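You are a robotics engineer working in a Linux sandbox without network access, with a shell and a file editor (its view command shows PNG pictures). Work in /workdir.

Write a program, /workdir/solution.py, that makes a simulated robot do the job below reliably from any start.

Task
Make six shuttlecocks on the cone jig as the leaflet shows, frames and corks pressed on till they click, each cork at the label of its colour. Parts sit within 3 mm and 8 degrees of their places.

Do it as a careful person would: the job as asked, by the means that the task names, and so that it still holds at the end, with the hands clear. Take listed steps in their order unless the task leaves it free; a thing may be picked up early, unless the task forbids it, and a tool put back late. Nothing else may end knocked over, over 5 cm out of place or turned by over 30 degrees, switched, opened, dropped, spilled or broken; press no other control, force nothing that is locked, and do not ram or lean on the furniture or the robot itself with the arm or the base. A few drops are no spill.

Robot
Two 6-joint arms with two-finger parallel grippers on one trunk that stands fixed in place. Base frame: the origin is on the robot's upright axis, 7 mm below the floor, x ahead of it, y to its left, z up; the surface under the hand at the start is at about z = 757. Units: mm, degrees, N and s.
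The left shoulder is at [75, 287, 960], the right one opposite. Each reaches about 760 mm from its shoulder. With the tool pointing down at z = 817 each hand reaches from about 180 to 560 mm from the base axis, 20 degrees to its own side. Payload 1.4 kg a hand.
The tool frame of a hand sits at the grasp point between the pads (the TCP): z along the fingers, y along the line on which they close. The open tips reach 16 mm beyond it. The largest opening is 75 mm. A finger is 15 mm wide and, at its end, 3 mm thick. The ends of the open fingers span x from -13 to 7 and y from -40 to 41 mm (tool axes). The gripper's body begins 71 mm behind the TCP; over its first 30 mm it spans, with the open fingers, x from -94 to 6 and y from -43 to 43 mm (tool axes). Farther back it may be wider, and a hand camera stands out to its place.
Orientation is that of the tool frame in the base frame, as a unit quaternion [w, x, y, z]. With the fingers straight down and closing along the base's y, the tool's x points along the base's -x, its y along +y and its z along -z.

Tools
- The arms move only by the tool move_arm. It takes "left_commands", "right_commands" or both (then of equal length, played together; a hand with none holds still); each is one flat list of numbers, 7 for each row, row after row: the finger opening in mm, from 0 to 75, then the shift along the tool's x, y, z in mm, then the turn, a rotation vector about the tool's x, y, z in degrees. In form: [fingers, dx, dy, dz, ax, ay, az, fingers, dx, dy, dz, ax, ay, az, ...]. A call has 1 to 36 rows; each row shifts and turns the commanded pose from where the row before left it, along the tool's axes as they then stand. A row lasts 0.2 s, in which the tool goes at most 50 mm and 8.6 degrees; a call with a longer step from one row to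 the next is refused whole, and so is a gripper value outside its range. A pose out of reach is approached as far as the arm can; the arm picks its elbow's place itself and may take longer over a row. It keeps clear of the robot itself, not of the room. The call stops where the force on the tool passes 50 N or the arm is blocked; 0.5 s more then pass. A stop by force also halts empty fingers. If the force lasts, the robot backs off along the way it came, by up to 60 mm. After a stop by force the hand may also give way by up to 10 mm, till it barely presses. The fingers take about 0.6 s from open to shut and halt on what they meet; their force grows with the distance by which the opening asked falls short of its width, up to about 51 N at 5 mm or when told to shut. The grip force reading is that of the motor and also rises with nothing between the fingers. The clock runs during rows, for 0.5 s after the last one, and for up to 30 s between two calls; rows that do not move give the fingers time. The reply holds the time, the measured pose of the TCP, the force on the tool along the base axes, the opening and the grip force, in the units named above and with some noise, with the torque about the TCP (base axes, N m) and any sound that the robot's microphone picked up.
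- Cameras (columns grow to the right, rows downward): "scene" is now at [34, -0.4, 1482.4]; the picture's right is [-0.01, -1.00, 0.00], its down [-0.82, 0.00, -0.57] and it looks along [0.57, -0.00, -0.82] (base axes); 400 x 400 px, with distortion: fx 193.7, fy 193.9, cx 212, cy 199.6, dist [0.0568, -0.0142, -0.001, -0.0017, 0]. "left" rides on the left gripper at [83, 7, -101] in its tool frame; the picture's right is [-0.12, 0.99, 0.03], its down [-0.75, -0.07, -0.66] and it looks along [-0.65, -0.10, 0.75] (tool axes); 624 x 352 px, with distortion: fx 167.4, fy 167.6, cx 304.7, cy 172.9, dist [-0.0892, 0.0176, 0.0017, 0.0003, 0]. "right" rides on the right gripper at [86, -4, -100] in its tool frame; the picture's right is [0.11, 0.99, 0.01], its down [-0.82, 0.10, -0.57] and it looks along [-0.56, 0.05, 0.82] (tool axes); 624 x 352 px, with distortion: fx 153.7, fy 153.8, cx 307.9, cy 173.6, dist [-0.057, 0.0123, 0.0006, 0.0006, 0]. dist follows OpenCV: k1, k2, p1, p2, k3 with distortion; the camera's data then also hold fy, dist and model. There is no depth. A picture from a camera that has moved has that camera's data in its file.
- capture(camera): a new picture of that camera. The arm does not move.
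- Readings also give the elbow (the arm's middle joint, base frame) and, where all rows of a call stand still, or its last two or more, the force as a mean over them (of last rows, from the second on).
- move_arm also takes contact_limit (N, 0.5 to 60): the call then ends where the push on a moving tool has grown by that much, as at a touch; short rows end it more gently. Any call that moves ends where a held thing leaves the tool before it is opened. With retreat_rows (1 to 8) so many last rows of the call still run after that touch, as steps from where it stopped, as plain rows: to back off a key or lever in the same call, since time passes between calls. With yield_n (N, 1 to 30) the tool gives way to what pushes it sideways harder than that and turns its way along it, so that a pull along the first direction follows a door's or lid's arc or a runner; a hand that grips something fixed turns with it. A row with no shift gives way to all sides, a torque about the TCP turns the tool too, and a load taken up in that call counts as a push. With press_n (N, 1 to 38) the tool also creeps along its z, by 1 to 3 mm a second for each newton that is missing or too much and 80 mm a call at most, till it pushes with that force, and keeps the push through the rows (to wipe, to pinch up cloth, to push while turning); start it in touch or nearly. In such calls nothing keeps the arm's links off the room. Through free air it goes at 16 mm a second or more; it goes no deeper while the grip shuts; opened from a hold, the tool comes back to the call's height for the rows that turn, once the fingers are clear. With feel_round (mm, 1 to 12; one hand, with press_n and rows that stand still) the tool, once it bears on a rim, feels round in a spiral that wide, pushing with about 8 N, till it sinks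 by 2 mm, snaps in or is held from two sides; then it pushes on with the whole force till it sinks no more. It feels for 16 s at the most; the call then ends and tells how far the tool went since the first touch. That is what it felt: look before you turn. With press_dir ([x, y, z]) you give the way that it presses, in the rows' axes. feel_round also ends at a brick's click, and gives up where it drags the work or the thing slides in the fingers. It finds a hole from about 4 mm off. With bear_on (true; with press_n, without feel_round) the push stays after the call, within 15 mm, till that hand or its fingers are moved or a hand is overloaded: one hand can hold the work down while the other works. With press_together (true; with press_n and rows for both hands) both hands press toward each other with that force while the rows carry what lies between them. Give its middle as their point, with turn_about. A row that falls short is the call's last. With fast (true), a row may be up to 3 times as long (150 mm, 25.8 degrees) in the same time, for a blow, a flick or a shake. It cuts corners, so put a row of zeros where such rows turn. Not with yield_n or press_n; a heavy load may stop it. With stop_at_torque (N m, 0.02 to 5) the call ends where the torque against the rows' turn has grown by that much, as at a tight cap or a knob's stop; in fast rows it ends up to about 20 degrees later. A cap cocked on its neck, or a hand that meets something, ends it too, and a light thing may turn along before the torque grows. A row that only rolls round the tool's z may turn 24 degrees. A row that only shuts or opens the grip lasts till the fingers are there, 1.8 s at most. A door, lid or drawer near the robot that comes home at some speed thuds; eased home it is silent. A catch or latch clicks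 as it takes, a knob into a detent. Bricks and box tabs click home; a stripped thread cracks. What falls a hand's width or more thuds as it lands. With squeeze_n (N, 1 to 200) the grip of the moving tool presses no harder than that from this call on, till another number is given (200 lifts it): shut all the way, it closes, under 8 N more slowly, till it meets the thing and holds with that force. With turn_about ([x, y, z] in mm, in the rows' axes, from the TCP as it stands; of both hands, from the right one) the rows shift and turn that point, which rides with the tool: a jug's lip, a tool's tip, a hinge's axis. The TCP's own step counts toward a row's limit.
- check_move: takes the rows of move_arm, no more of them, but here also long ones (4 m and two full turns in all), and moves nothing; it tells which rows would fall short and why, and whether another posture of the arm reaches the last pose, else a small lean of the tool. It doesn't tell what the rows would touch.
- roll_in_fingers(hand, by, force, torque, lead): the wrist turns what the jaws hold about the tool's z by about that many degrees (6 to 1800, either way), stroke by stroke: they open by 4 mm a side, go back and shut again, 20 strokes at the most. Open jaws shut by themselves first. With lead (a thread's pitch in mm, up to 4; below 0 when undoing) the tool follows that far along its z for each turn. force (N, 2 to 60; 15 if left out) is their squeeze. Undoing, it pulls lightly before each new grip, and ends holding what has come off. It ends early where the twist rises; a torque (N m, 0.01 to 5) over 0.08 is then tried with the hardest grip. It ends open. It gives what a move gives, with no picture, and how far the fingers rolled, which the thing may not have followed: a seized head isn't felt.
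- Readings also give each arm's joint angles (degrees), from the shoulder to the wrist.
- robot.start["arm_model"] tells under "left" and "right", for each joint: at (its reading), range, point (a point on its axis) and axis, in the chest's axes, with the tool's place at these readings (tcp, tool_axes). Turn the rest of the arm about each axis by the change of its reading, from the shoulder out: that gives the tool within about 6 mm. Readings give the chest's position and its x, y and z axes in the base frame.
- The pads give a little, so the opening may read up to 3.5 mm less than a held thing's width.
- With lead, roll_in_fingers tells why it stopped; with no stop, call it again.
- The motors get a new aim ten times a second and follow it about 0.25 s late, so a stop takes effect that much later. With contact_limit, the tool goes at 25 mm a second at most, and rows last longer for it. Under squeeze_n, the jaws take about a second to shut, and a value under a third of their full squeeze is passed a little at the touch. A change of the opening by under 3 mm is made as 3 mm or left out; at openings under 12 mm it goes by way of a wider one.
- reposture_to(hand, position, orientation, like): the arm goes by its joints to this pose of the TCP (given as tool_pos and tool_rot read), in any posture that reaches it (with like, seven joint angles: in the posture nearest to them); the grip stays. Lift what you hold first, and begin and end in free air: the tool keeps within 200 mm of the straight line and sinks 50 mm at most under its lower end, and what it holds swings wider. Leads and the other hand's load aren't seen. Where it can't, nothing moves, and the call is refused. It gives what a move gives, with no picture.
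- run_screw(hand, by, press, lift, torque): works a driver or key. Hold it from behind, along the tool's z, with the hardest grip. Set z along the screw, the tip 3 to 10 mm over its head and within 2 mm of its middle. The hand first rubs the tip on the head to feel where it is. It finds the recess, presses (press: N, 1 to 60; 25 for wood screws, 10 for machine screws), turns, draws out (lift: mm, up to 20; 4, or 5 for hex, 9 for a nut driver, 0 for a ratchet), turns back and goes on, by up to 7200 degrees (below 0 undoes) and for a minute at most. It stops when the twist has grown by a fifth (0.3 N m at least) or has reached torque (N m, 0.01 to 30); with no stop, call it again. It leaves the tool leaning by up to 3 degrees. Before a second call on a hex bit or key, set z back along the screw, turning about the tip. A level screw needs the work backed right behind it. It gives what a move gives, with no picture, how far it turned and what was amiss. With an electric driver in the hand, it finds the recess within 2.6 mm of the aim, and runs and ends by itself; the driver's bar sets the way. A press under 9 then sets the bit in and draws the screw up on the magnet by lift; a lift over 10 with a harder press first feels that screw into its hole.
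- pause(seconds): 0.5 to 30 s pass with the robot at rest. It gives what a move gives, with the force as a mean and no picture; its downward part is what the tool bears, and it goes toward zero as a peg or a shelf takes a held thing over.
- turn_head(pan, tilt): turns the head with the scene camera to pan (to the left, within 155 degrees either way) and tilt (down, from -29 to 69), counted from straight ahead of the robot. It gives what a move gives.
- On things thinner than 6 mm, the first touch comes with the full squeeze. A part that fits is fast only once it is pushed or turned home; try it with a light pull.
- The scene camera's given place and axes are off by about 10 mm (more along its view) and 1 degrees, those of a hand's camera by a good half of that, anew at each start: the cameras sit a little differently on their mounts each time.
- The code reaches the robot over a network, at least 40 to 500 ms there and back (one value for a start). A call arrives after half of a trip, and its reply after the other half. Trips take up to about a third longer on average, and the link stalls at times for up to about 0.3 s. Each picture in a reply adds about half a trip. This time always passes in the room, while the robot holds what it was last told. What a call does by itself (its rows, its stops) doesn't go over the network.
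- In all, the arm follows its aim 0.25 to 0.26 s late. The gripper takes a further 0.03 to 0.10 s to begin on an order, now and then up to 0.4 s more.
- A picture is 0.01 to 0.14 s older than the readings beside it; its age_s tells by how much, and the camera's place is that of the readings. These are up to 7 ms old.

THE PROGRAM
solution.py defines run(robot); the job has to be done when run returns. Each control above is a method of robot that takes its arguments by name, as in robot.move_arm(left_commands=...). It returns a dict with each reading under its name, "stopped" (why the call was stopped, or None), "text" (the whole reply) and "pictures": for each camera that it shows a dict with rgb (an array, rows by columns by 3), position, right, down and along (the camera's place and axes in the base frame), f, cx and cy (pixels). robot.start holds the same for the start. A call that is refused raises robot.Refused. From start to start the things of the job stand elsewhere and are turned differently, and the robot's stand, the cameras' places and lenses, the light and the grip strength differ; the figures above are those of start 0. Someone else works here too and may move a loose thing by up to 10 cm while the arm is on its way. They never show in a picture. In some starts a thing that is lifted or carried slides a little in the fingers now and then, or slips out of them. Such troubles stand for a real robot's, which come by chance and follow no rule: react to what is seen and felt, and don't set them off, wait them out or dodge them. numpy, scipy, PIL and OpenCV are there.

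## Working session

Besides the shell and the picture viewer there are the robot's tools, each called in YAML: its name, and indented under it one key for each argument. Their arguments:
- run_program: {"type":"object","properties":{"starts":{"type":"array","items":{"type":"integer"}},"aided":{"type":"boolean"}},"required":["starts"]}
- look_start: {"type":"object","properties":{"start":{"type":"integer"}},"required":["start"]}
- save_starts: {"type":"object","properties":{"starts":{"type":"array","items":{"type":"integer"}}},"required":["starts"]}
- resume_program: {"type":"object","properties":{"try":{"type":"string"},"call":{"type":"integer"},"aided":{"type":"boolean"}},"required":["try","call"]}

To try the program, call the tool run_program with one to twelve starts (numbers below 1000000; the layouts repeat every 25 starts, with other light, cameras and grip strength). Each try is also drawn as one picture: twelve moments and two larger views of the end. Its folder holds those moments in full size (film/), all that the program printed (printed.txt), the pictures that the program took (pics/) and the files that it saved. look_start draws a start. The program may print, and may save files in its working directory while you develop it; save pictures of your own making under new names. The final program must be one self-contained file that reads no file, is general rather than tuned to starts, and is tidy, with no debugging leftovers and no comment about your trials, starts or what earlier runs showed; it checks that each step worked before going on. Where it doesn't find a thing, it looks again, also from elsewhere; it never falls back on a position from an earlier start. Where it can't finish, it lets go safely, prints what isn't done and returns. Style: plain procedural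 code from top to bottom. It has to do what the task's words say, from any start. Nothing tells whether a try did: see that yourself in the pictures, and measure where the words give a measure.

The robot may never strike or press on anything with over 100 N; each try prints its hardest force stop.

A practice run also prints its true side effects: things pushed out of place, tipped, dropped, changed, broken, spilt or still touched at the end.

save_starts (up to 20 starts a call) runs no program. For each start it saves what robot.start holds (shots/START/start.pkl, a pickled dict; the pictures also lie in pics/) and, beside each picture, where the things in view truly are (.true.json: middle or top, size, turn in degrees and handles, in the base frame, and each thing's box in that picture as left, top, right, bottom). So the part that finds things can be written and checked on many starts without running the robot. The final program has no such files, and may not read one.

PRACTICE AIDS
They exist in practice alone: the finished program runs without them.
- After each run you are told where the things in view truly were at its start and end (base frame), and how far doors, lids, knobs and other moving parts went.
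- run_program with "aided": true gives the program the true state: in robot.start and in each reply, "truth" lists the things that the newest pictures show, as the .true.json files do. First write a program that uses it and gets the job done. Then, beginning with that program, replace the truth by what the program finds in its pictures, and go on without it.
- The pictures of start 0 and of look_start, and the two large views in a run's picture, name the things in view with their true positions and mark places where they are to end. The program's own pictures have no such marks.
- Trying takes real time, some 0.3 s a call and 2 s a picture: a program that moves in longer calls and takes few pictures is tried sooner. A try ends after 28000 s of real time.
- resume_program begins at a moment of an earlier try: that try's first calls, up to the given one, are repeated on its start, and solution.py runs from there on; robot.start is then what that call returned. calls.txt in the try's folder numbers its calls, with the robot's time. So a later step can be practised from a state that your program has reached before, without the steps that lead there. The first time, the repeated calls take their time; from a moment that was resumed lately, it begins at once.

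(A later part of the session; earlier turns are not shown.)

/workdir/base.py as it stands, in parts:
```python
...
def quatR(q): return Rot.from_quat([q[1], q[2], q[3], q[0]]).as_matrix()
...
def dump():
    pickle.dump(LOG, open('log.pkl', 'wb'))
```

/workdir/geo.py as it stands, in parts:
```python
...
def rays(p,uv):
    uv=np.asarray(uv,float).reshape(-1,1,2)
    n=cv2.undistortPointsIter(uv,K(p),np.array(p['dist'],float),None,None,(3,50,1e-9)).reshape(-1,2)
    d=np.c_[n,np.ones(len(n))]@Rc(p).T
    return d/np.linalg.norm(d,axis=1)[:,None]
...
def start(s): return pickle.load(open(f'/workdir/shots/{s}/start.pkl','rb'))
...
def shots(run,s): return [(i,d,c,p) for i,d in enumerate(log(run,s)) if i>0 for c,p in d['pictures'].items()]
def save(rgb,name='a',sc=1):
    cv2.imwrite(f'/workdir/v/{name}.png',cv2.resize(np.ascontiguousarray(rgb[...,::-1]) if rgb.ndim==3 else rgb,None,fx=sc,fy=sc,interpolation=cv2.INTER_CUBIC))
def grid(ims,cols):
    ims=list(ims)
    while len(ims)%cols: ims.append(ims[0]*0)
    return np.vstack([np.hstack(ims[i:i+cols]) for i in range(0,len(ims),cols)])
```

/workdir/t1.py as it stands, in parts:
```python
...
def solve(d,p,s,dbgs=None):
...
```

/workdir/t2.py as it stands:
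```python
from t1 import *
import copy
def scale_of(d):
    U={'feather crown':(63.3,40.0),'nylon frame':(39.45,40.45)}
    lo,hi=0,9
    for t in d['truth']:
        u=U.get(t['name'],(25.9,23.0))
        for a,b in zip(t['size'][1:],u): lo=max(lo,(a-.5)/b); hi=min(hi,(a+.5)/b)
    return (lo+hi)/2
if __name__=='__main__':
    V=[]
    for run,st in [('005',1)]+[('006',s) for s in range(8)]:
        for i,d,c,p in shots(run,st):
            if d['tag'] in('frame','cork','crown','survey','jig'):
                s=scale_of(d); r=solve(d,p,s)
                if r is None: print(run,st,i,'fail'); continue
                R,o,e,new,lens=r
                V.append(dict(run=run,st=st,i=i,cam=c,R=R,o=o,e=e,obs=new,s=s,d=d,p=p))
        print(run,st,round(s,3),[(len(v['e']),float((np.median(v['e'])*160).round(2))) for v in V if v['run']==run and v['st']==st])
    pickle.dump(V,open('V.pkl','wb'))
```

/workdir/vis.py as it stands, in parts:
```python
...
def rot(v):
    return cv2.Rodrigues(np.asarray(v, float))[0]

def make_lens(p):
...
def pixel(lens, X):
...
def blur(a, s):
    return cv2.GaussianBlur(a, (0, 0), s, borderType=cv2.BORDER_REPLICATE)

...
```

```bash
cd /workdir; cat > kin.py <<'E'
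import numpy as np
from vis import rot
J=[0,1,3,4,5,6]
def fk(m,q):
    R=np.eye(3); t=np.array([0,0,960.]); P=[];A=[]
    for j,a in zip(J,q):
        ax=np.array(m['axis'][j]); ax=ax/np.linalg.norm(ax); p=np.array(m['point'][j])
        P.append(R@p+t);A.append(R@ax)
        M=rot(ax*np.radians(a-m['at'][j])); t=t+R@(p-M@p); R=R@M
    return R@m['tcp']+t,R@np.array(m['tool_axes']).T,np.array(P),np.array(A)
def ik(m,p,R,q):
    from scipy.spatial.transform import Rotation as Rot
    q=np.array(q,float)
    for _ in range(20):
        pp,RR,P,A=fk(m,q)
        Jc=np.vstack([np.cross(A,pp-P).T,A.T])
        q+=np.degrees(np.linalg.solve(Jc,np.r_[p-pp,Rot.from_matrix(R@RR.T).as_rotvec()]))
    return q
E
cat > t7.py <<'E'
from t2 import *
from kin import *
from base import quatR
import matplotlib
E
python3 t7.py 2>&1 | tail -1
cat > t7.py <<'E'
from t2 import *
from kin import *
from base import quatR
np.set_printoptions(suppress=True,linewidth=200)
for st,h in ((4,'left'),(6,'right')):
    L=log('007',st); m=L[0]['arm_model'][h]
    F=[d for d in L if d['tag']=='fric' and not d['pictures'] and abs(d['cmd'][h][0][2]-870)<10]
    q0=None
    for d in F[:46 if st==4 else 31]:
        q=np.array(d[h+'_joint angles'])[J]; qm=ik(m,np.array(d[h+'_tool_pos']),quatR(d[h+'_tool_rot']),q); qc=ik(m,*d['cmd'][h],q)
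        if q0 is None: q0=qc; p0=d['cmd'][h][0]
        f=lambda a,n=2:' '.join(f'{x:5.{n}f}' for x in a)
        print(f(d['cmd'][h][0]-p0,1),'|',f(d[h+'_tool_pos']-p0,1),'|',f((qc-q0)[:4]),'|',f((q-q0)[:5],1))
E
python3 t7.py
```

```text
ModuleNotFoundError: No module named 'matplotlib'
  0.0   0.0   0.0 |   1.4   0.5   1.1 |  0.00  0.00  0.00  0.00 |  -0.2  -0.0  -0.2  -0.0  -0.2
  0.0   0.0  -1.0 |   1.2   0.2   1.2 |  0.00  0.05  0.15 -0.20 |  -0.1  -0.0  -0.2  -0.0  -0.2
  0.0   0.0  -2.0 |   0.9   0.1   0.8 |  0.00  0.09  0.30 -0.40 |  -0.1  -0.0  -0.1  -0.1  -0.2
  0.0   0.0  -3.0 |   1.0   0.0  -0.1 |  0.00  0.14  0.46 -0.60 |  -0.1   0.1  -0.2  -0.1  -0.2
  0.0   0.0  -4.0 |   0.5   0.2  -1.6 |  0.00  0.19  0.60 -0.79 |  -0.1   0.1   0.2  -0.4  -0.2
  0.0   0.0  -6.0 |   0.5   0.1  -3.1 |  0.00  0.29  0.90 -1.19 |  -0.1   0.1   0.6  -0.9  -0.2
  0.0   0.0  -5.0 |   0.6   0.4  -3.0 | -0.00  0.24  0.75 -0.99 |  -0.1   0.1   0.5  -0.8  -0.2
  0.0   0.0  -4.0 |   1.0   0.5  -2.7 |  0.00  0.19  0.60 -0.79 |  -0.2  -0.0   0.5  -0.8  -0.2
  0.0   0.0  -3.0 |   0.9   0.3  -2.4 |  0.00  0.14  0.46 -0.60 |  -0.1  -0.0   0.5  -0.7  -0.2
  0.0   0.0  -2.0 |   0.8   0.2  -2.8 | -0.00  0.09  0.30 -0.40 |  -0.1   0.1   0.5  -0.7  -0.2
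  0.0   0.0  -1.0 |   0.7   0.2  -1.8 |  0.00  0.05  0.15 -0.20 |  -0.1   0.1   0.3  -0.5  -0.2
  0.0   0.0   0.0 |   0.9   0.1  -1.2 |  0.00 -0.00  0.00 -0.00 |  -0.1   0.1   0.1  -0.3  -0.2
  0.0   0.0   2.0 |   0.1   0.5  -0.6 |  0.00 -0.09 -0.31  0.40 |  -0.1   0.1   0.0  -0.0  -0.2
  0.0   0.0   6.0 |   0.2   0.3   2.4 |  0.00 -0.26 -0.94  1.20 |  -0.1   0.1  -0.7   0.8  -0.2
  0.0   0.0   3.0 |   0.3   0.0   1.9 | -0.00 -0.13 -0.47  0.60 |  -0.1   0.1  -0.7   0.7  -0.2
  0.0   0.0   0.0 |   0.8   0.0   1.0 |  0.00 -0.00  0.00  0.00 |  -0.1   0.1  -0.4   0.3  -0.2
 -0.9   0.5   0.0 |  -0.3   0.6  -0.3 | -0.00 -0.25  0.42 -0.17 |  -0.1   0.1   0.0   0.1  -0.2
 -1.8   0.9   0.0 |  -1.4   1.6  -1.9 | -0.00 -0.49  0.83 -0.34 |  -0.1  -0.0   0.5  -0.1  -0.2
 -2.7   1.4   0.0 |  -3.3   1.9  -3.1 | -0.00 -0.73  1.24 -0.51 |  -0.1  -0.1   0.8  -0.1  -0.2
 -3.6   1.8   0.0 |  -4.3   2.5  -2.6 | -0.00 -0.98  1.65 -0.67 |  -0.1  -0.4   1.2  -0.2  -0.2
 -5.3   2.7   0.0 |  -6.6   3.5  -3.1 | -0.00 -1.46  2.46 -1.00 |  -0.0  -0.9   2.3  -0.8  -0.2
 -4.4   2.3   0.0 |  -6.5   3.7  -3.3 | -0.00 -1.22  2.05 -0.84 |  -0.1  -0.9   2.3  -0.7  -0.2
 -3.6   1.8   0.0 |  -4.5   2.6  -1.4 | -0.00 -0.98  1.65 -0.67 |  -0.1  -0.9   1.8  -0.7  -0.2
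 -2.7   1.4   0.0 |  -2.8   1.6   0.1 | -0.00 -0.73  1.24 -0.51 |  -0.0  -0.8   1.4  -0.6  -0.2
 -1.8   0.9   0.0 |  -1.7   1.1   0.2 | -0.00 -0.49  0.83 -0.34 |  -0.0  -0.6   1.0  -0.6  -0.2
 -0.9   0.5   0.0 |  -0.1   0.1   0.2 | -0.00 -0.25  0.42 -0.17 |  -0.0  -0.3   0.4  -0.4  -0.2
  0.0   0.0   0.0 |   0.6  -0.4   0.8 |  0.00 -0.00  0.00  0.00 |  -0.0  -0.1   0.0  -0.2  -0.2
  1.8  -0.9   0.0 |   2.5  -1.2   0.4 |  0.00  0.50 -0.84  0.35 |  -0.0   0.4  -0.8   0.1  -0.2
  5.3  -2.7   0.0 |   6.3  -2.9   0.9 |  0.00  1.50 -2.56  1.06 |  -0.1   1.3  -2.5   0.8  -0.2
  2.7  -1.4   0.0 |   2.5  -1.1  -2.3 |  0.00  0.75 -1.27  0.52 |  -0.1   1.2  -1.5   0.7  -0.2
  0.0   0.0   0.0 |  -0.8   0.2  -3.3 |  0.00 -0.00  0.00 -0.00 |  -0.0   0.6  -0.3   0.3  -0.2
  0.5   0.9   0.0 |  -0.6   0.7  -3.5 | -0.13  0.00 -0.00  0.00 |  -0.1   0.7  -0.3   0.3  -0.2
  0.9   1.8   0.0 |  -0.3   1.7  -3.1 | -0.25  0.00 -0.00  0.00 |  -0.2   0.6  -0.3   0.3  -0.2
  1.4   2.7   0.0 |   0.1   2.2  -3.2 | -0.38  0.00 -0.00  0.00 |  -0.3   0.6  -0.3   0.3  -0.2
  1.8   3.6   0.0 |   0.2   3.0  -3.1 | -0.51  0.00 -0.01  0.00 |  -0.4   0.5  -0.2   0.3  -0.2
  2.7   5.3   0.0 |   0.9   4.3  -3.1 | -0.76  0.01 -0.02  0.01 |  -0.6   0.5  -0.2   0.3  -0.2
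  2.3   4.4   0.0 |   0.8   4.1  -3.2 | -0.63  0.01 -0.01  0.01 |  -0.5   0.5  -0.2   0.3  -0.2
  1.8   3.6   0.0 |   0.4   3.3  -2.6 | -0.51  0.00 -0.01  0.00 |  -0.4   0.5  -0.2   0.3  -0.2
  1.4   2.7   0.0 |   0.4   3.6  -3.0 | -0.38  0.00 -0.00  0.00 |  -0.5   0.5  -0.2   0.3  -0.2
  0.9   1.8   0.0 |  -0.1   2.0  -3.0 | -0.25  0.00 -0.00  0.00 |  -0.2   0.5  -0.2   0.3  -0.2
  0.5   0.9   0.0 |  -0.2   1.4  -3.1 | -0.13  0.00 -0.00  0.00 |  -0.2   0.5  -0.2   0.2  -0.2
  0.0   0.0   0.0 |  -0.2   1.5  -2.9 |  0.00 -0.00  0.00  0.00 |  -0.2   0.5  -0.2   0.2  -0.2
 -0.9  -1.8   0.0 |  -1.7  -1.4  -2.6 |  0.25  0.00 -0.00  0.00 |   0.2   0.4  -0.2   0.2  -0.2
 -2.7  -5.3   0.0 |  -3.7  -4.5  -2.9 |  0.76  0.01 -0.02  0.01 |   0.7   0.5  -0.2   0.2  -0.1
 -1.4  -2.7   0.0 |  -2.8  -3.1  -2.9 |  0.38  0.00 -0.00  0.00 |   0.5   0.5  -0.2   0.2  -0.2
  0.0   0.0   0.0 |  -1.6  -0.5  -3.0 |  0.00  0.00 -0.00  0.00 |   0.2   0.5  -0.2   0.2  -0.2
  0.0   0.0   0.0 |  -0.7  -1.9   1.2 |  0.00  0.00  0.00  0.00 |  -0.1  -0.6   0.7  -0.3   0.5
  0.0   0.0  -1.0 |   0.6  -1.0   0.5 |  0.00  0.05  0.15 -0.20 |  -0.1  -0.2   0.2  -0.2   0.5
  0.0   0.0  -2.0 |   0.7  -1.2  -0.3 | -0.00  0.09  0.30 -0.40 |  -0.1  -0.1   0.2  -0.2   0.5
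  0.0   0.0  -3.0 |   1.1  -1.1  -0.8 | -0.00  0.14  0.45 -0.60 |  -0.1  -0.0   0.2  -0.4   0.5
  0.0   0.0  -4.0 |   0.9  -1.2  -1.2 | -0.00  0.19  0.60 -0.79 |  -0.1  -0.0   0.2  -0.3   0.5
  0.0   0.0  -6.0 |   1.2  -0.9  -3.5 | -0.00  0.29  0.90 -1.19 |   0.0   0.3   0.4  -0.7   0.5
  0.0   0.0  -5.0 |   1.0  -0.7  -3.2 |  0.00  0.24  0.75 -0.99 |   0.0   0.2   0.4  -0.7   0.5
  0.0   0.0  -4.0 |   1.1  -0.9  -3.1 | -0.00  0.19  0.60 -0.79 |   0.0   0.2   0.4  -0.7   0.5
  0.0   0.0  -3.0 |   1.0  -0.9  -2.4 | -0.00  0.14  0.45 -0.60 |  -0.1   0.3   0.1  -0.4   0.5
  0.0   0.0  -2.0 |   1.0  -0.8  -2.1 |  0.00  0.09  0.30 -0.40 |  -0.1   0.2   0.1  -0.4   0.5
  0.0   0.0  -1.0 |   0.5  -0.6  -1.3 |  0.00  0.05  0.15 -0.20 |   0.0   0.3  -0.1  -0.0   0.5
  0.0   0.0   0.0 |   1.5  -0.6   0.3 |  0.00  0.00  0.00 -0.00 |  -0.1   0.2  -0.5   0.2   0.5
  0.0   0.0   2.0 |   0.8  -1.1   0.7 | -0.00 -0.09 -0.31  0.40 |  -0.1   0.2  -0.5   0.4   0.5
  0.0   0.0   6.0 |   0.9  -0.9   4.4 | -0.00 -0.26 -0.94  1.20 |   0.0   0.2  -1.3   1.4   0.5
  0.0   0.0   3.0 |   1.8  -0.9   4.0 |  0.00 -0.13 -0.47  0.60 |  -0.1   0.2  -1.3   1.2   0.5
  0.0   0.0   0.0 |   1.2  -0.8   2.4 |  0.00  0.00  0.00 -0.00 |   0.0   0.2  -0.9   0.7   0.5
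 -0.9  -0.5   0.0 |  -0.4  -1.5  -1.4 | -0.00 -0.25  0.42 -0.17 |  -0.1   0.2   0.0   0.2   0.5
 -1.8  -0.9   0.0 |  -1.3  -2.1  -2.1 | -0.00 -0.49  0.83 -0.34 |  -0.1   0.2   0.2   0.1   0.5
 -2.7  -1.4   0.0 |  -2.9  -2.8  -2.7 | -0.00 -0.73  1.24 -0.51 |   0.0  -0.1   0.9  -0.1   0.5
 -3.6  -1.8   0.0 |  -4.1  -3.4  -3.5 | -0.00 -0.98  1.65 -0.67 |  -0.1  -0.4   1.5  -0.4   0.5
 -5.3  -2.7   0.0 |  -5.9  -4.0  -3.0 | -0.00 -1.46  2.46 -1.00 |   0.0  -0.9   2.2  -0.7   0.5
 -4.4  -2.3   0.0 |  -5.8  -4.3  -3.2 | -0.00 -1.22  2.05 -0.84 |   0.0  -0.9   2.2  -0.7   0.5
 -3.6  -1.8   0.0 |  -3.9  -3.5  -1.6 | -0.00 -0.98  1.65 -0.67 |  -0.1  -0.9   1.8  -0.7   0.5
 -2.7  -1.4   0.0 |  -2.2  -2.7  -0.5 | -0.00 -0.73  1.24 -0.51 |  -0.1  -0.8   1.4  -0.6   0.5
 -1.8  -0.9   0.0 |  -1.7  -2.3   1.6 | -0.00 -0.49  0.83 -0.34 |   0.0  -0.8   1.0  -0.4   0.5
 -0.9  -0.5   0.0 |   0.2  -2.4   0.5 | -0.00 -0.25  0.42 -0.17 |  -0.2  -0.3   0.5  -0.2   0.5
  0.0   0.0   0.0 |   1.1  -0.9   0.9 | -0.00  0.00  0.00 -0.00 |   0.0  -0.1  -0.1  -0.0   0.5
  1.8   0.9   0.0 |   3.1   0.1  -0.1 |  0.00  0.50 -0.84  0.35 |  -0.1   0.5  -0.9   0.2   0.5
  5.3   2.7   0.0 |   6.6   1.6   1.6 |  0.00  1.50 -2.56  1.05 |  -0.1   1.4  -2.7   1.1   0.5
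  2.7   1.4   0.0 |   3.9   0.1  -1.6 |  0.00  0.75 -1.27  0.52 |  -0.1   1.3  -1.8   0.8   0.5
  0.0   0.0   0.0 |   0.9  -1.3  -2.8 | -0.00  0.00  0.00 -0.00 |  -0.1   0.9  -0.9   0.6   0.5
```

```bash
cd /workdir; cat > t8.py <<'E'
from t2 import *
from kin import *
from base import quatR
import os
np.set_printoptions(suppress=True,linewidth=200)
if not os.path.exists('V7.pkl'):
    V=[]
    for st in (4,6):
        for i,d,c,p in shots('007',st):
            s=scale_of(d); r=solve(d,p,s)
            if r is None: continue
            R,o,e,new,lens=r
            V.append(dict(st=st,i=i,cam=c,R=R,o=o,e=e,obs=new,s=s,d=d,p=p))
    pickle.dump(V,open('V7.pkl','wb'))
V=pickle.load(open('V7.pkl','rb'))
for st in (4,6):
  L=log('007',st)
  for h in ('left','right'):
    m=L[0]['arm_model'][h]
    vs=[v for v in V if v['st']==st and v['cam']==h and len(v['e'])>=7 and np.median(v['e'])<.002]
    p=L[0]['pictures'][h]; Rt=quatR(L[0][h+'_tool_rot']); Rm=Rt.T@Rc(p); tm=Rt.T@(p['position']-L[0][h+'_tool_pos'])
    for v in vs:
        Rt=Rc(v['p'])@Rm.T
        v['q']=ik(m,v['p']['position']-Rt@tm,Rt,np.array(v['d'][h+'_joint angles'])[J]); v['qc']=ik(m,*v['d']['cmd'][h],v['q'])
        pp,RR,P,A=fk(m,v['q'])
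        com=[(P[1]+P[2])/2,(P[2]+P[3])/2,P[3],pp+RR@[-44,0,-120]]; ms=[1.4,1.,.8,.9]
        v['tau']=np.array([sum(ms[k]*9.8e-3*np.cross(com[k]-P[j],[0,0,-1])@A[j] for k in range(min(max(j-1,0),3),4)) for j in range(6)])
    def res(x,full=False):
        out=[]
        for v in vs:
            pp,RR,P,A=fk(m,v['q']+x[:6]+np.r_[0,x[12:16],0]*v['tau'])
            Rb=rot(np.radians(x[19:22])); b=np.array([60,300 if h=='left' else -300,919])
            o=Rb@(pp+RR@(tm+x[6:9])-b)+b+x[16:19]; R=Rb@RR@rot(np.radians(x[9:12]))@Rm
            out.append(np.r_[(v['o']-o)@RR,Rot.from_matrix(v['R']@R.T).as_rotvec(degrees=True)@RR*4])
        return np.array(out) if full else np.r_[np.ravel(out)/.5,x/sd]
    for name,sd in (('off',[3]*6+[5]*3+[.6]*3+[1e-3]*10),('off+sag',[3]*6+[5]*3+[.6]*3+[1]*4+[1e-3]*6),('+base',[3]*6+[5]*3+[.6]*3+[1]*4+[5]*3+[1]*3)):
        sd=np.array(sd); r=least_squares(res,np.zeros(22),loss='soft_l1'); e=res(r.x,True)
        print(st,h,len(vs),name,'rms',e.std(0).round(2),'x',r.x[sd>.01].round(2))
        if name=='off+sag': E=e
    if st==4 and h=='right':
      for v,e in zip(vs,E): print(v['i'],v['q'].round(0),(v['qc']-v['q']).round(2),v['tau'][3:].round(2),e.round(1))
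E
python3 t8.py
```

```text
4 left 33 off rms [0.86 1.43 1.64 0.9  0.73 0.8 ] x [ 0.04 -1.28  1.88 -2.47  0.61  3.38  4.35  2.87  2.47 -0.59 -0.21 -0.07]
4 left 33 off+sag rms [0.71 1.45 0.97 0.9  0.58 0.83] x [ 0.04 -2.43  5.34 -2.21  0.59  3.37  5.27  2.9   3.79 -0.61 -0.35 -0.08  0.13 -0.73  1.45  0.09]
4 left 33 +base rms [0.28 0.71 0.38 0.32 0.29 0.38] x [-0.1   0.41  0.48 -2.35  0.03  3.22  0.01  4.01  2.62 -0.43  0.15 -0.21  0.03  0.04  0.31  0.25 -7.41  1.34 -1.38  0.22 -1.52  0.04]
4 right 30 off rms [0.85 1.65 1.15 0.93 0.96 0.66] x [  1.05   0.54  -0.07   1.22   2.75  -5.38 -12.08   7.72   9.17   0.34   0.27  -0.09]
4 right 30 off+sag rms [1.04 1.59 0.5  0.91 0.86 0.62] x [  0.93   0.96  -6.19   1.51   2.82  -5.46 -11.76   8.69  10.65   0.24   0.32  -0.13  -0.05   1.06  -0.49  -0.1 ]
4 right 30 +base rms [0.41 0.6  0.44 0.27 0.42 0.48] x [ 0.65  0.3   0.29  1.31  2.87 -5.46 -5.91  6.7  11.28 -0.19  0.44 -0.26  0.07  0.02  0.88  0.82  7.55  7.25 -1.7   0.28 -1.5   0.1 ]
110 [12. 29. 86. 64. 90. 13.] [ 0.1   0.72 -1.21  0.64 -0.33 -0.24] [ 0. -0. -0.] [ 1.9  2.5 -0.1 -1.5 -0.8  0.8]
112 [ 10.  30.  82.  53.  87. -13.] [-0.22  0.47 -0.49  0.07 -0.47 -0.51] [ 0.27  0.02 -0.  ] [-0.   1.1 -0.4 -0.8 -0.4 -0.3]
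114 [ 10.  12. 113.  55.  90. -20.] [-0.03 -0.47  0.1   0.17  0.41 -0.06] [-0.  0.  0.] [ 1.9  1.5  1.3 -1.4 -1.   0.4]
116 [33. 26. 89. 65. 90.  9.] [ 0.04  0.21 -0.38  0.31  0.29  0.3 ] [0. 0. 0.] [-0.1  0.9  0.1  0.5 -0.9  0.2]
118 [31. 24. 89. 38. 88. -5.] [-0.18 -0.49  0.32 -0.32 -0.31 -0.21] [ 0.52  0.02 -0.  ] [-1.1 -0.7  0.5  0.9  0.9 -1.5]
120 [ 12.   6. 116.  29.  80. -18.] [-0.22 -0.38  0.3  -0.3  -0.31 -0.21] [ 0.5   0.06 -0.  ] [-0.1 -0.3  0.3  0.1  0.1 -0.1]
124 [ 34.   8. 112.  45.  85. -18.] [-0.01 -0.42  0.24  0.07  0.03 -0.14] [ 0.26  0.03 -0.  ] [ 0.5 -2.  -0.5  1.2  0.7 -0.2]
126 [ 23.   8. 115.  28.  85.  -9.] [-0.21 -0.51  0.33 -0.24 -0.09  0.04] [ 0.52  0.03 -0.  ] [-0.1  0.   0.3 -0.   0.5 -1.2]
128 [ 30.  11. 111.  19.  95.   7.] [ 0.23  0.1  -0.22  0.05  0.52 -0.04] [ 0.67 -0.03 -0.  ] [ 0.1 -0.3  1.3  0.6 -0.4 -0.7]
130 [ 18.  32.  86.  63.  90. -15.] [-0.18  0.1   0.    0.12  0.09 -0.18] [ 0.  0. -0.] [-0.6  0.6 -0.2 -0.7 -0.1 -0.4]
136 [ 19.   3. 116.  61.  90. -21.] [-0.   -0.46  0.55 -0.01  0.18 -0.33] [0. 0. 0.] [ 0.8  0.1  0.1 -0.3 -1.4  1.1]
138 [  4.  18.  94.  56.  82. -32.] [-0.22  0.54 -0.28 -0.15 -0.39 -0.13] [ 0.23  0.05 -0.  ] [-1.8 -0.1 -0.7 -0.7  0.3 -0.3]
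140 [ 36.  13. 108.  29.  94.   7.] [-0.08  0.22 -0.05  0.02  0.07 -0.02] [ 0.53 -0.02 -0.  ] [-0.1  0.2  0.5  1.1  0.1 -1.2]
142 [19. 37. 76. 67. 91.  7.] [-0.13  0.05  0.37 -0.18 -0.58  0.03] [ 0. -0. -0.] [ 0.4  2.6 -0.4 -0.2 -0.8 -0.2]
144 [ 12.   3. 118.  29.  87.  -6.] [-0.21 -0.47  0.08  0.1  -0.38 -0.21] [ 0.52  0.02 -0.  ] [ 1.   2.2  0.4 -0.4 -1.2 -0.5]
146 [ 18.  10. 110.  30.  93.   5.] [ 0.12 -0.04  0.06  0.09  0.34  0.19] [ 0.53 -0.02 -0.  ] [ 0.8  1.  -0.  -0.4 -0.8  0.3]
148 [30. 27. 87. 65. 90. -2.] [ 0.11  0.24 -0.08  0.34 -0.44 -0.25] [ 0.01 -0.   -0.  ] [-0.2 -1.  -0.2  0.6 -0.2  0.7]
150 [ 3. 36. 82. 62. 90. 20.] [-0.21  0.16  0.09  0.01 -0.36  0.02] [ 0.01 -0.   -0.  ] [ 3.4  4.9 -0.1 -2.5  0.1 -0.1]
152 [26. 26. 93. 62. 90. -2.] [ 0.07 -0.43  0.16 -0.07  0.1  -0.22] [-0.01  0.    0.  ] [-0.1 -0.1 -0.2 -0.  -0.   0.5]
154 [ 22.  10. 108.  49.  84. -24.] [-0.29 -0.68  0.65 -0.5  -0.53 -0.33] [ 0.24  0.04 -0.  ] [ 0.1 -1.3 -0.4  0.5  0.  -0.6]
156 [  4.  41.  67.  71.  90. -32.] [-0.08  0.44 -0.41  0.28  0.09 -0.11] [ 0.01  0.   -0.  ] [-1.8 -1.2  0.7 -2.1 -0.8 -0.3]
158 [ -1.  14. 109.  29.  81. -17.] [-0.25 -0.46  0.52 -0.56 -0.4   0.43] [ 0.5   0.05 -0.  ] [ 0.7  2.9  0.9 -1.3 -0.3 -0. ]
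160 [ 18.   9. 111.  31.  96.  11.] [-0.08 -0.48 -0.05  0.31 -0.02  0.2 ] [ 0.52 -0.04 -0.  ] [ 1.1  2.3 -0.2 -0.8 -0.6 -0.1]
162 [27. 41. 73. 56. 90.  0.] [ 0.17 -0.01  0.28 -0.12 -0.42 -0.18] [ 0.19 -0.   -0.  ] [-0.5 -1.  -0.6  0.5  1.2  0.5]
168 [27. 41. 74. 55. 90.  0.] [ 0.1   0.12  0.83 -0.77 -0.41 -0.21] [ 0.19 -0.   -0.  ] [-0.4 -1.4 -0.5  0.5  1.2  0.6]
177 [27. 41. 72. 57. 90.  0.] [ 0.07 -0.49  0.44 -0.24 -0.42 -0.18] [ 0.18 -0.   -0.  ] [-0.8 -1.2 -0.2  0.4  1.4  0.7]
185 [27. 40. 75. 55. 90.  0.] [ 0.08 -1.04  0.95 -0.77 -0.42 -0.16] [ 0.17 -0.   -0.  ] [-0.1 -1.   0.2  0.6  1.3  0.5]
194 [27. 42. 71. 57. 90.  0.] [ 0.02 -0.01  0.31 -0.13 -0.42 -0.2 ] [ 0.19 -0.   -0.  ] [-0.5 -1.4 -0.3  0.6  1.   0.5]
202 [28. 42. 73. 56. 90.  0.] [ 0.19 -0.89  0.6  -0.57 -0.29  0.26] [ 0.17 -0.   -0.  ] [-0.4 -1.1 -0.1  0.5  1.4  0.4]
211 [27. 41. 73. 56. 90. -0.] [-0.13 -0.74  0.54 -0.51 -0.54 -0.27] [ 0.17 -0.   -0.  ] [-0.4  0.4  0.3  0.3  1.6 -0.4]
6 left 33 off rms [0.6  1.35 0.73 0.96 0.89 0.72] x [ 0.22  0.61  0.09  1.06  1.94 -0.05 -7.21 -6.2  -4.01 -0.32 -0.41  0.13]
6 left 33 off+sag rms [0.69 1.32 0.57 0.93 0.56 0.73] x [ 0.18  0.72 -1.85  1.46  1.97 -0.05 -7.08 -6.51 -1.63 -0.28 -0.42  0.17 -0.03  0.3   0.44 -0.74]
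6 left 33 +base rms [0.53 0.75 0.44 0.31 0.24 0.45] x [ 0.38  0.84  1.81  1.4   1.67  0.09 -3.15 -5.58 -3.38 -0.12 -0.03  0.08  0.04 -0.31  1.    0.47  6.93 -1.66 -4.43 -0.07 -1.64  0.05]
6 right 29 off rms [0.62 1.27 0.86 0.59 0.55 0.5 ] x [-0.12  0.4   0.35  0.61  0.08  0.1  -2.19 -0.5  -0.99  0.17 -0.23 -0.03]
6 right 29 off+sag rms [0.66 1.25 0.39 0.6  0.5  0.49] x [-0.16  0.39 -4.9   0.9   0.11  0.09 -2.38 -0.28  0.59  0.12 -0.17 -0.05 -0.02  0.94 -0.51 -0.35]
6 right 29 +base rms [0.32 0.54 0.3  0.29 0.34 0.46] x [-0.01 -0.05 -0.1   0.36 -0.09  0.29  0.86  1.26  0.83  0.   -0.19 -0.03  0.04  0.24  0.33  0.49  7.12 -0.58  1.16 -0.1  -0.74  0.01]
```

```bash
cd /workdir; cat > t9.py <<'E'
from t2 import *
S=[(d,p) for i,d,c,p in shots('007',6) if c=='right']
ims=[np.percentile([p['rgb'] for d,p in S],70,axis=0)]
for i,d,c,p in shots('006',6):
    if c=='right' and d['right_opening']<70: ims.append(p['rgb']); print(d['right_opening'])
out=[]
for im in ims:
    o=cv2.resize((255*(im/255.)**.55).astype(np.uint8)[130:352,130:450],None,fx=3,fy=3,interpolation=cv2.INTER_CUBIC)
    for x in range(150,450,50):
        for y in range(150,352,50):
            cv2.drawMarker(o,((x-130)*3+1,(y-130)*3+1),(255,0,0),0,7)
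    out.append(o)
save(grid(out,2))
E
python3 t9.py
```

```text
44.8
24.8
10.0
```

View /workdir/v/a.png

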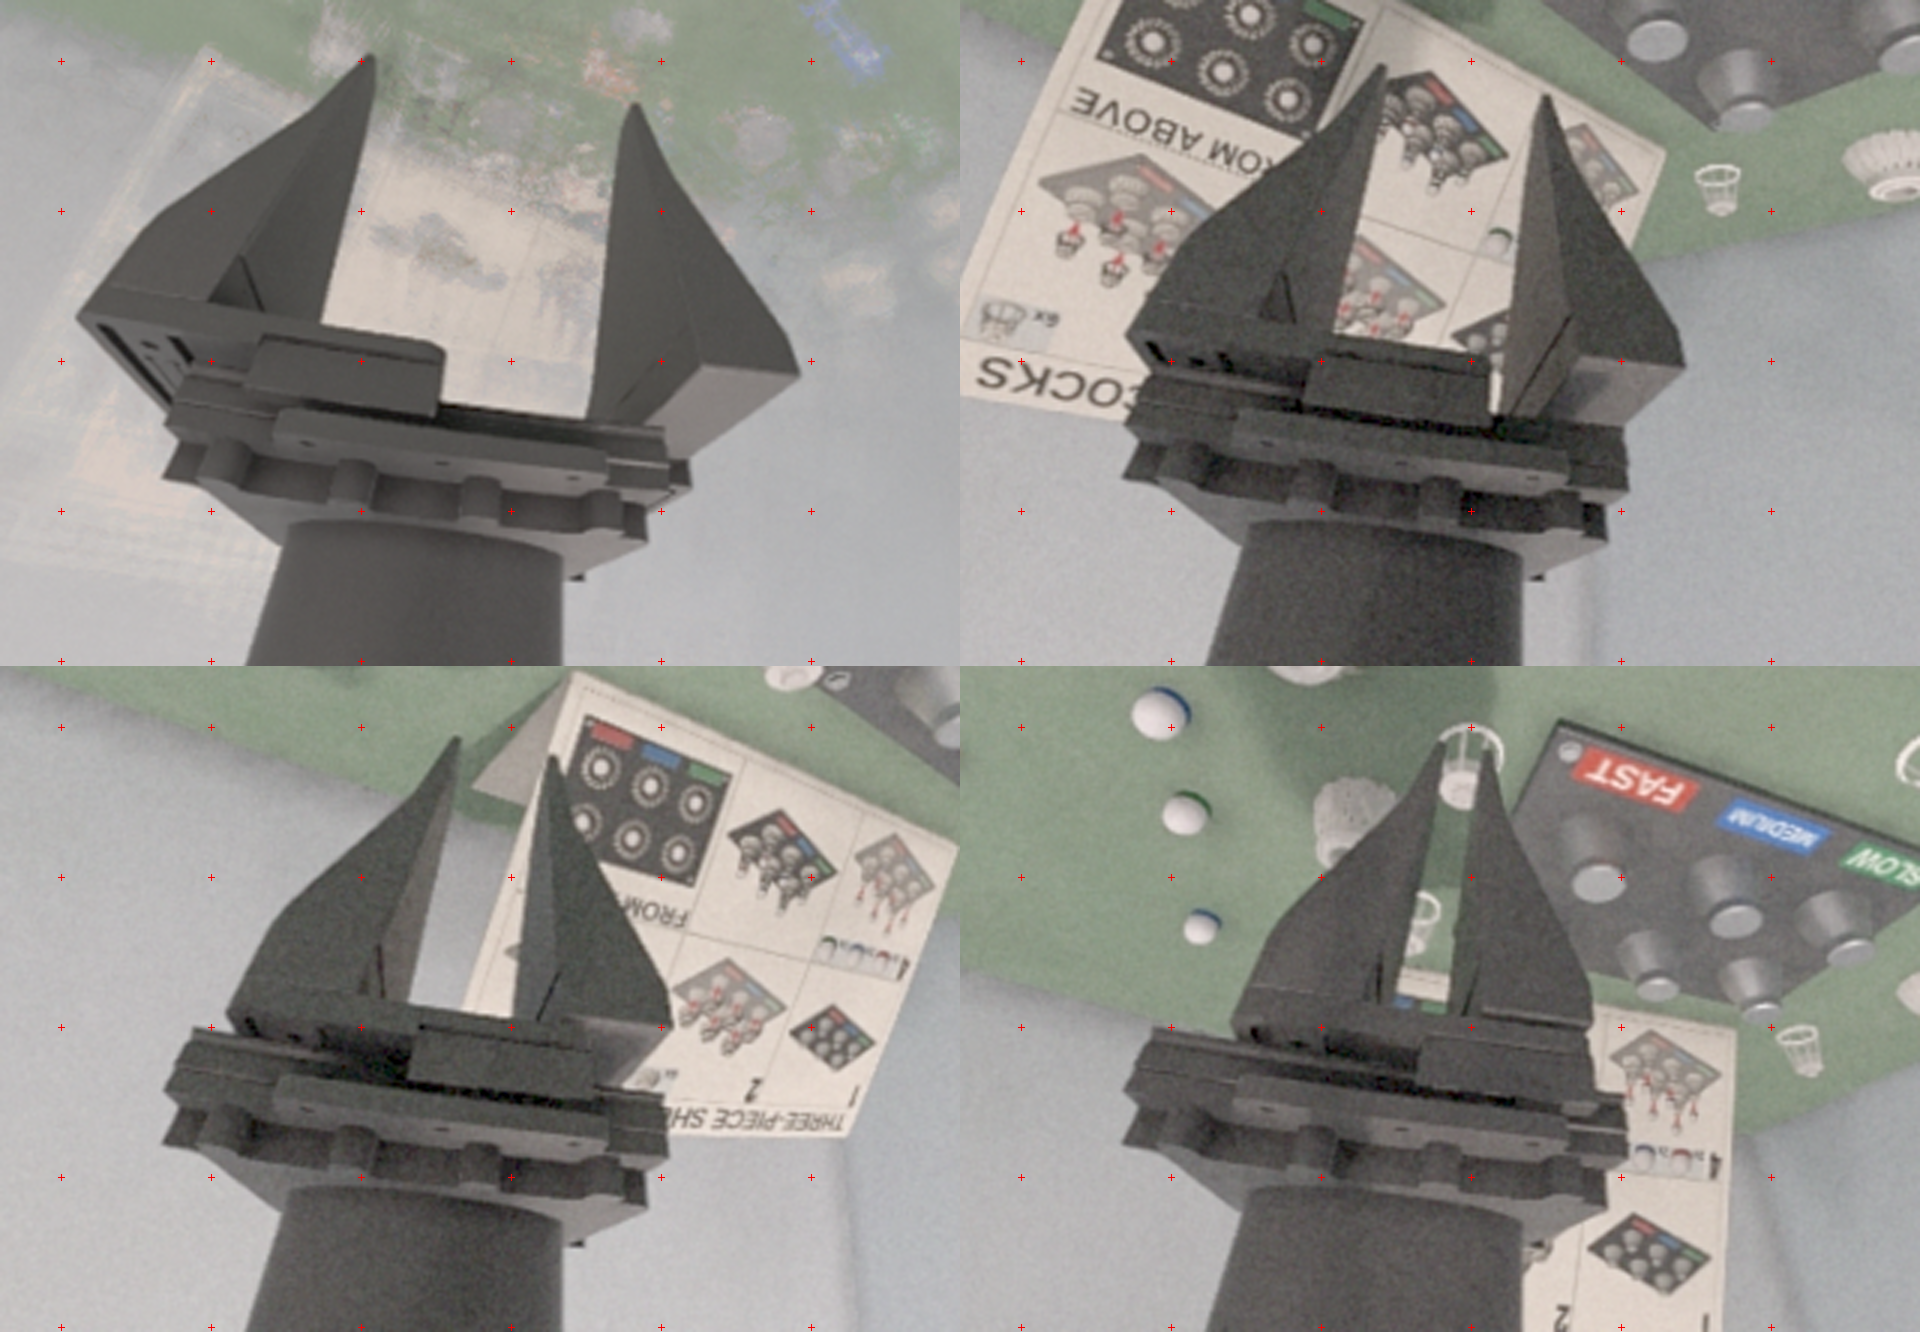

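```bash
cd /workdir; cat > t10.py <<'E'
from t2 import *
from base import quatR
from scipy.ndimage import map_coordinates
np.set_printoptions(suppress=True,linewidth=200)
def mount(d,h):
    p=d['pictures'][h]; Rt=quatR(d[h+'_tool_rot']); return Rt.T@Rc(p),Rt.T@(p['position']-d[h+'_tool_pos'])
d=log('006',6)[0]; Rm,tm=mount(d,'right'); tm=tm+[.9,1.2,.8]; lens=make_lens(d['pictures']['right'])
OP=[75,44.8,24.8,10]; OFF=np.array([(0,0),(960,0),(0,666),(960,666)])
px=lambda a:(np.array(a)-1)/3+130
def tri(sg,pts):
    uv=px(np.array(pts)-OFF)
    r=least_squares(lambda x:np.ravel([pixel(lens,(np.array([x[0],sg*(x[1]+o/2),x[2]])-tm)@Rm)-u for o,u in zip(OP,uv)]),[0,0,0.]); return r.x
def onface(sg,pt):
    return least_squares(lambda x:np.r_[pixel(lens,(np.array([x[0],sg*(x[1]+37.5),x[2]])-tm)@Rm)-px(pt),x[1]],[0,0,0.]).x
A=[tri(-1,[(77,316),(1126,335),(226,1014),(1231,1025)]),tri(-1,[(160,215),(1186,240),(272,922),(1272,930)]),tri(-1,[(322,108),(1345,112),(428,783),(1418,785)]),tri(-1,[(368,54),(1379,64),(454,737),(1439,742)]),onface(-1,(376,56)),onface(-1,(373,100)),onface(-1,(323,320))]
B=[tri(1,[(801,376),(1686,365),(673,1025),(1593,1022)]),tri(1,[(785,335),(1675,325),(667,985),(1589,978)]),tri(1,[(672,178),(1573,168),(575,826),(1503,818)]),tri(1,[(638,102),(1549,95),(556,756),(1489,750)]),onface(1,(631,102)),onface(1,(620,145)),onface(1,(592,390))]
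F=np.array([A,B]); print(F.round(1).tolist())
N=[4,10,5,2,4,10]
def outline(F,h,o):
    P=[];T=[];S=[]
    for f,sg in zip(F,(-1,1) if h=='right' else (1,-1)):
        v=np.c_[f[:,0],sg*(f[:,1]+o/2),f[:,2]]
        for a,b,n in zip(v,v[1:],N):
            t=(np.arange(n)+1)/(n+1); P.append(a+np.outer(t,b-a)); T.append(np.tile(b-a,(n,1))*sg)
    return np.vstack(P),np.vstack(T)
def geom(c,x,F,o):
    P,T=outline(F,c['h'],o); R=rot(x[3:])@c['Rm']; t=c['tm']+x[:3]
    uv=pixel(c['lens'],(P-t)@R); tn=pixel(c['lens'],(P+T*.01-t)@R)-uv; tn/=np.linalg.norm(tn,axis=1)[:,None]
    return uv,np.c_[-tn[:,1],tn[:,0]]
def prof(img,uv,n,ts):
    q=uv[:,None]+n[:,None]*ts[None,:,None]
    f=lambda q:map_coordinates(img,[q[...,1],q[...,0]],order=1,mode='nearest')
    return f(q+n[:,None]*.7)-f(q-n[:,None]*.7)
C=[]
for st in range(8):
    for h in ('left','right'):
        d=log('006',st)[0]; Rm,tm=mount(d,h)
        C.append(dict(st=st,h=h,Rm=Rm,tm=tm,lens=make_lens(d['pictures'][h]),x=np.zeros(6),ims=[(d[h+'_opening'],blur(p['rgb'][...,1].astype(np.float32),.6)) for i,d,c,p in shots('006',st) if c==h]))
for c in C:
    img=np.log(blur(np.mean([im for o,im in c['ims'] if o>74],0),2.)+10)
    g=np.arange(-12,13,2.); G=np.stack(np.meshgrid(g,g,g),-1).reshape(-1,3)
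    sc=[np.minimum(prof(img,*geom(c,np.r_[t,0,0,0],F,75),np.zeros(1)),.2).sum() for t in G]
    c['x'][:3]=G[np.argmax(sc)]
F0=F.copy()
for it,rng in enumerate((5,3,2,2,2)):
    M=[]
    for k,c in enumerate(C):
        for o,im in c['ims']:
            uv,n=geom(c,c['x'],F,o); ts=np.arange(-rng,rng+.01,.1); g=prof(im,uv,n,ts); g=cv2.GaussianBlur(g,(15,1),3); j=g.argmax(1)
            ok=(g.max(1)>8)&(j>0)&(j<len(ts)-1)
            if o<40: ok&=np.tile(np.arange(sum(N))<21,2)
            M.append((k,o,uv+n*ts[j][:,None],n,ok))
    def res(z):
        FF=z[:42].reshape(2,7,3); X=z[42:].reshape(-1,6); cache={}
        out=[]
        for k,o,q,n,ok in M:
            if (k,o) not in cache: cache[k,o]=geom(C[k],X[k],FF,o)[0]
            e=((cache[k,o]-q)*n).sum(1)[ok]/.3; out.append(np.sign(e)*np.sqrt(np.log1p(e*e)))
        return np.r_[np.concatenate(out)*.5,(X/[4,4,4,.008,.008,.008]).ravel(),(FF-F0).ravel()/3]
    r=least_squares(res,np.r_[F.ravel(),np.ravel([c['x'] for c in C])],max_nfev=5,x_scale='jac')
    F=r.x[:42].reshape(2,7,3)
    for c,x in zip(C,r.x[42:].reshape(-1,6)): c['x']=x
    print(np.median(np.abs(r.fun[:-138]))*.6)
print(F.round(1).tolist())
for c in C: print(c['st'],c['h'],c['x'][:3].round(1),np.degrees(c['x'][3:]).round(2))
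E
time python3 t10.py
```

```text
[[[3.1, 24.3, -69.1], [-3.9, 27.7, -45.5], [8.8, 4.2, -11.5], [5.0, 2.4, 16.1], [4.9, -0.0, 16.3], [-8.2, -0.0, 12.4], [-46.3, 0.0, -38.6]], [[6.8, 25.4, -61.6], [5.4, 26.0, -52.8], [7.6, 7.5, -15.3], [6.0, 2.6, 15.2], [7.0, 0.0, 14.2], [-5.2, -0.0, 8.6], [-44.0, -0.0, -47.9]]]
0.15943249489713354
0.11270211620566484
0.10357879759102134
0.10067925834437473
0.09912276384561376
[[[4.6, 25.3, -69.2], [6.9, 23.8, -51.6], [7.6, 7.5, -13.6], [7.1, 2.9, 14.0], [5.8, 0.7, 16.0], [-6.7, -0.1, 12.4], [-48.4, 2.1, -36.6]], [[7.5, 25.2, -61.6], [7.7, 25.0, -55.5], [7.6, 7.5, -13.4], [7.5, 2.6, 14.0], [6.2, 0.4, 15.0], [-5.7, -0.1, 12.9], [-51.6, 2.2, -41.5]]]
0 left [-6.3  6.   5.9] [ 0.13 -0.07 -0.32]
0 right [-5.5 -3.2 -4.7] [-0.44 -0.38  0.15]
1 left [-6.1  2.1 12.2] [-0.17  0.22 -0.25]
1 right [ 7.  -7.2 -0.3] [-0.47 -0.18 -0.47]
2 left [-2.8  0.  -4.5] [-0.21 -0.27  0.25]
2 right [ 5.7  7.5 -7.6] [ 0.38  0.12 -0.27]
3 left [ 1.   0.4 -2.1] [ 0.01 -0.18 -0.06]
3 right [ 5.2 -0.9 -0.4] [-0.89 -0.17  0.27]
4 left [1.9 2.8 1.8] [-0.58  0.22 -0.66]
4 right [-4.4  6.5  9.1] [-0.07  0.41 -0.38]
5 left [  5.1   0.9 -11.2] [-0.58  0.07 -0.05]
5 right [-6.7  5.8  1.9] [-0.23  0.32 -0.24]
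6 left [-1.5 -5.1 -3.6] [-0.34  0.09  0.41]
6 right [ 2.1  0.6 -1. ] [-0.2   0.07  0.06]
7 left [-2.  -2.  -0.3] [-0.05 -0.16  0.11]
7 right [-9.1 -0.2  3.3] [-0.2  -0.58  0.61]
real	1m9.656s
user	1m13.955s
sys	0m0.248s
```

```bash
cd /workdir; cat > t11.py <<'E'
from t2 import *
from kin import *
from base import quatR
np.set_printoptions(suppress=True,linewidth=200)
for run,st in (('007',4),('007',6),('005',1)):
  L=log(run,st)
  for h in ('left','right'):
    m=L[0]['arm_model'][h]; D=[];T=[]
    for d in L[1:]:
        if d['pictures'] or d['cmd'][h][0][2]>980 or d['tag']=='side': continue
        q=np.array(d[h+'_joint angles'])[J]; qc=ik(m,*d['cmd'][h],q); pp,RR,P,A=fk(m,q)
        Jc=np.vstack([np.cross(A,pp-P).T/1000,A.T]); T.append(Jc.T@np.r_[d[h+'_contact_force'],d[h+'_moment']]); D.append(np.radians(qc-q))
    D=np.array(D);T=np.array(T)
    print(st,h,[(round(np.polyfit(D[:,j],T[:,j],1)[0]),round(float(np.corrcoef(D[:,j],T[:,j])[0,1]),2)) for j in range(6)],T.std(0).round(2))
# leaflet and platform
V=pickle.load(open('V.pkl','rb'))
L=shots('005',1); d,p=[(d,p) for i,d,c,p in L if d['tag']=='side'][0]
R,o,e,new,lens=solve(d,p,1.044); print(len(e))
P=dict(p,position=o,right=R[:,0],down=R[:,1],along=R[:,2])
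f=lambda x,y:(623-x/1.5,351-(y-1056)/1.5)
sc=start(1)['pictures']['scene']; g=lambda x,y:(x/6+120,y/6+70)
def tri(*a):
    A=0;b=0
    for p,uv in a:
        d=rays(p,uv)[0]; M=np.eye(3)-np.outer(d,d); A=A+M; b=b+M@p['position']
    return np.linalg.solve(A,b).round()
print('bottom right',tri((P,f(398,1493)),(sc,g(768,550))),'top right',tri((P,f(553,1190)),(sc,g(880,68))),'foot',onz(P,[f(398,1493),f(609,1472),f(553,1415)],758).round())
v=[v for v in V if v['run']=='005' and v['i']==32][0]; P2=dict(v['p'],position=v['o'],right=v['R'][:,0],down=v['R'][:,1],along=v['R'][:,2])
v=[v for v in V if v['run']=='005' and v['i']==21][0]; P3=dict(v['p'],position=v['o'],right=v['R'][:,0],down=v['R'][:,1],along=v['R'][:,2])
p2=L[0][3]; f2=lambda x,y:(623-x/1.5,351-y/1.5)
Rr=rot(np.radians([-1.3,-2.5,-.3]))@Rc(p2); p2=dict(p2,position=p2['position']+[9,-7,3],right=Rr[:,0],down=Rr[:,1],along=Rr[:,2])
print('top left',tri((p2,f2(338,267)),(sc,g(184,37))),'top right',tri((p2,f2(565,283)),(sc,g(880,68))),'br',tri((p2,f2(673,463)),(sc,g(768,550))),onz(sc,[g(218,516)],758).round())
h=lambda x,y:((x-800)/2,y/2+60)
print('platform',tri((P,f(208,1252)),(sc,h(905,385))),tri((P,f(208,1275)),(sc,h(905,385))))
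for z in (870,890): print(onz(sc,[h(930,383),h(1330,358)],z).round())
E
python3 t11.py
```

```text
4 left [(-29, -0.29), (21, 0.26), (-60, -0.34), (48, 0.34), (0, 0.01), (-6, -0.37)] [0.21 0.49 1.01 0.75 0.08 0.04]
4 right [(-33, -0.38), (16, 0.31), (-48, -0.38), (42, 0.35), (-9, -0.42), (-6, -0.42)] [0.21 0.41 0.96 0.74 0.09 0.04]
6 left [(-11, -0.17), (22, 0.38), (-54, -0.39), (45, 0.35), (-6, -0.21), (-5, -0.35)] [0.19 0.42 0.98 0.76 0.08 0.04]
6 right [(-5, -0.06), (35, 0.49), (-74, -0.43), (81, 0.46), (-2, -0.14), (-4, -0.37)] [0.19 0.49 1.12 0.83 0.08 0.04]
1 left [(-38, -0.44), (-37, -0.46), (-42, -0.25), (46, 0.32), (16, 0.45), (-5, -0.44)] [0.24 0.48 1.   0.56 0.15 0.06]
1 right [(103, 0.89), (88, 0.62), (-74, -0.22), (-69, -0.34), (42, 0.5), (5, 0.18)] [0.29 0.66 1.87 1.2  0.13 0.09]
8
bottom right [ 565. -319.  761.] top right [ 684. -311. 1037.] foot [[ 567. -315.  758.]
 [ 770. -345.  758.]
 [ 776. -249.  758.]]
top left [ 789.  109. 1044.] top right [ 721. -338. 1046.] br [ 564. -319.  761.] [[631. 135. 758.]]
platform [160. 444. 853.] [159. 475. 793.]
[[ 159.  395.  870.]
 [ 157. -261.  870.]]
[[ 154.  381.  890.]
 [ 153. -252.  890.]]
```

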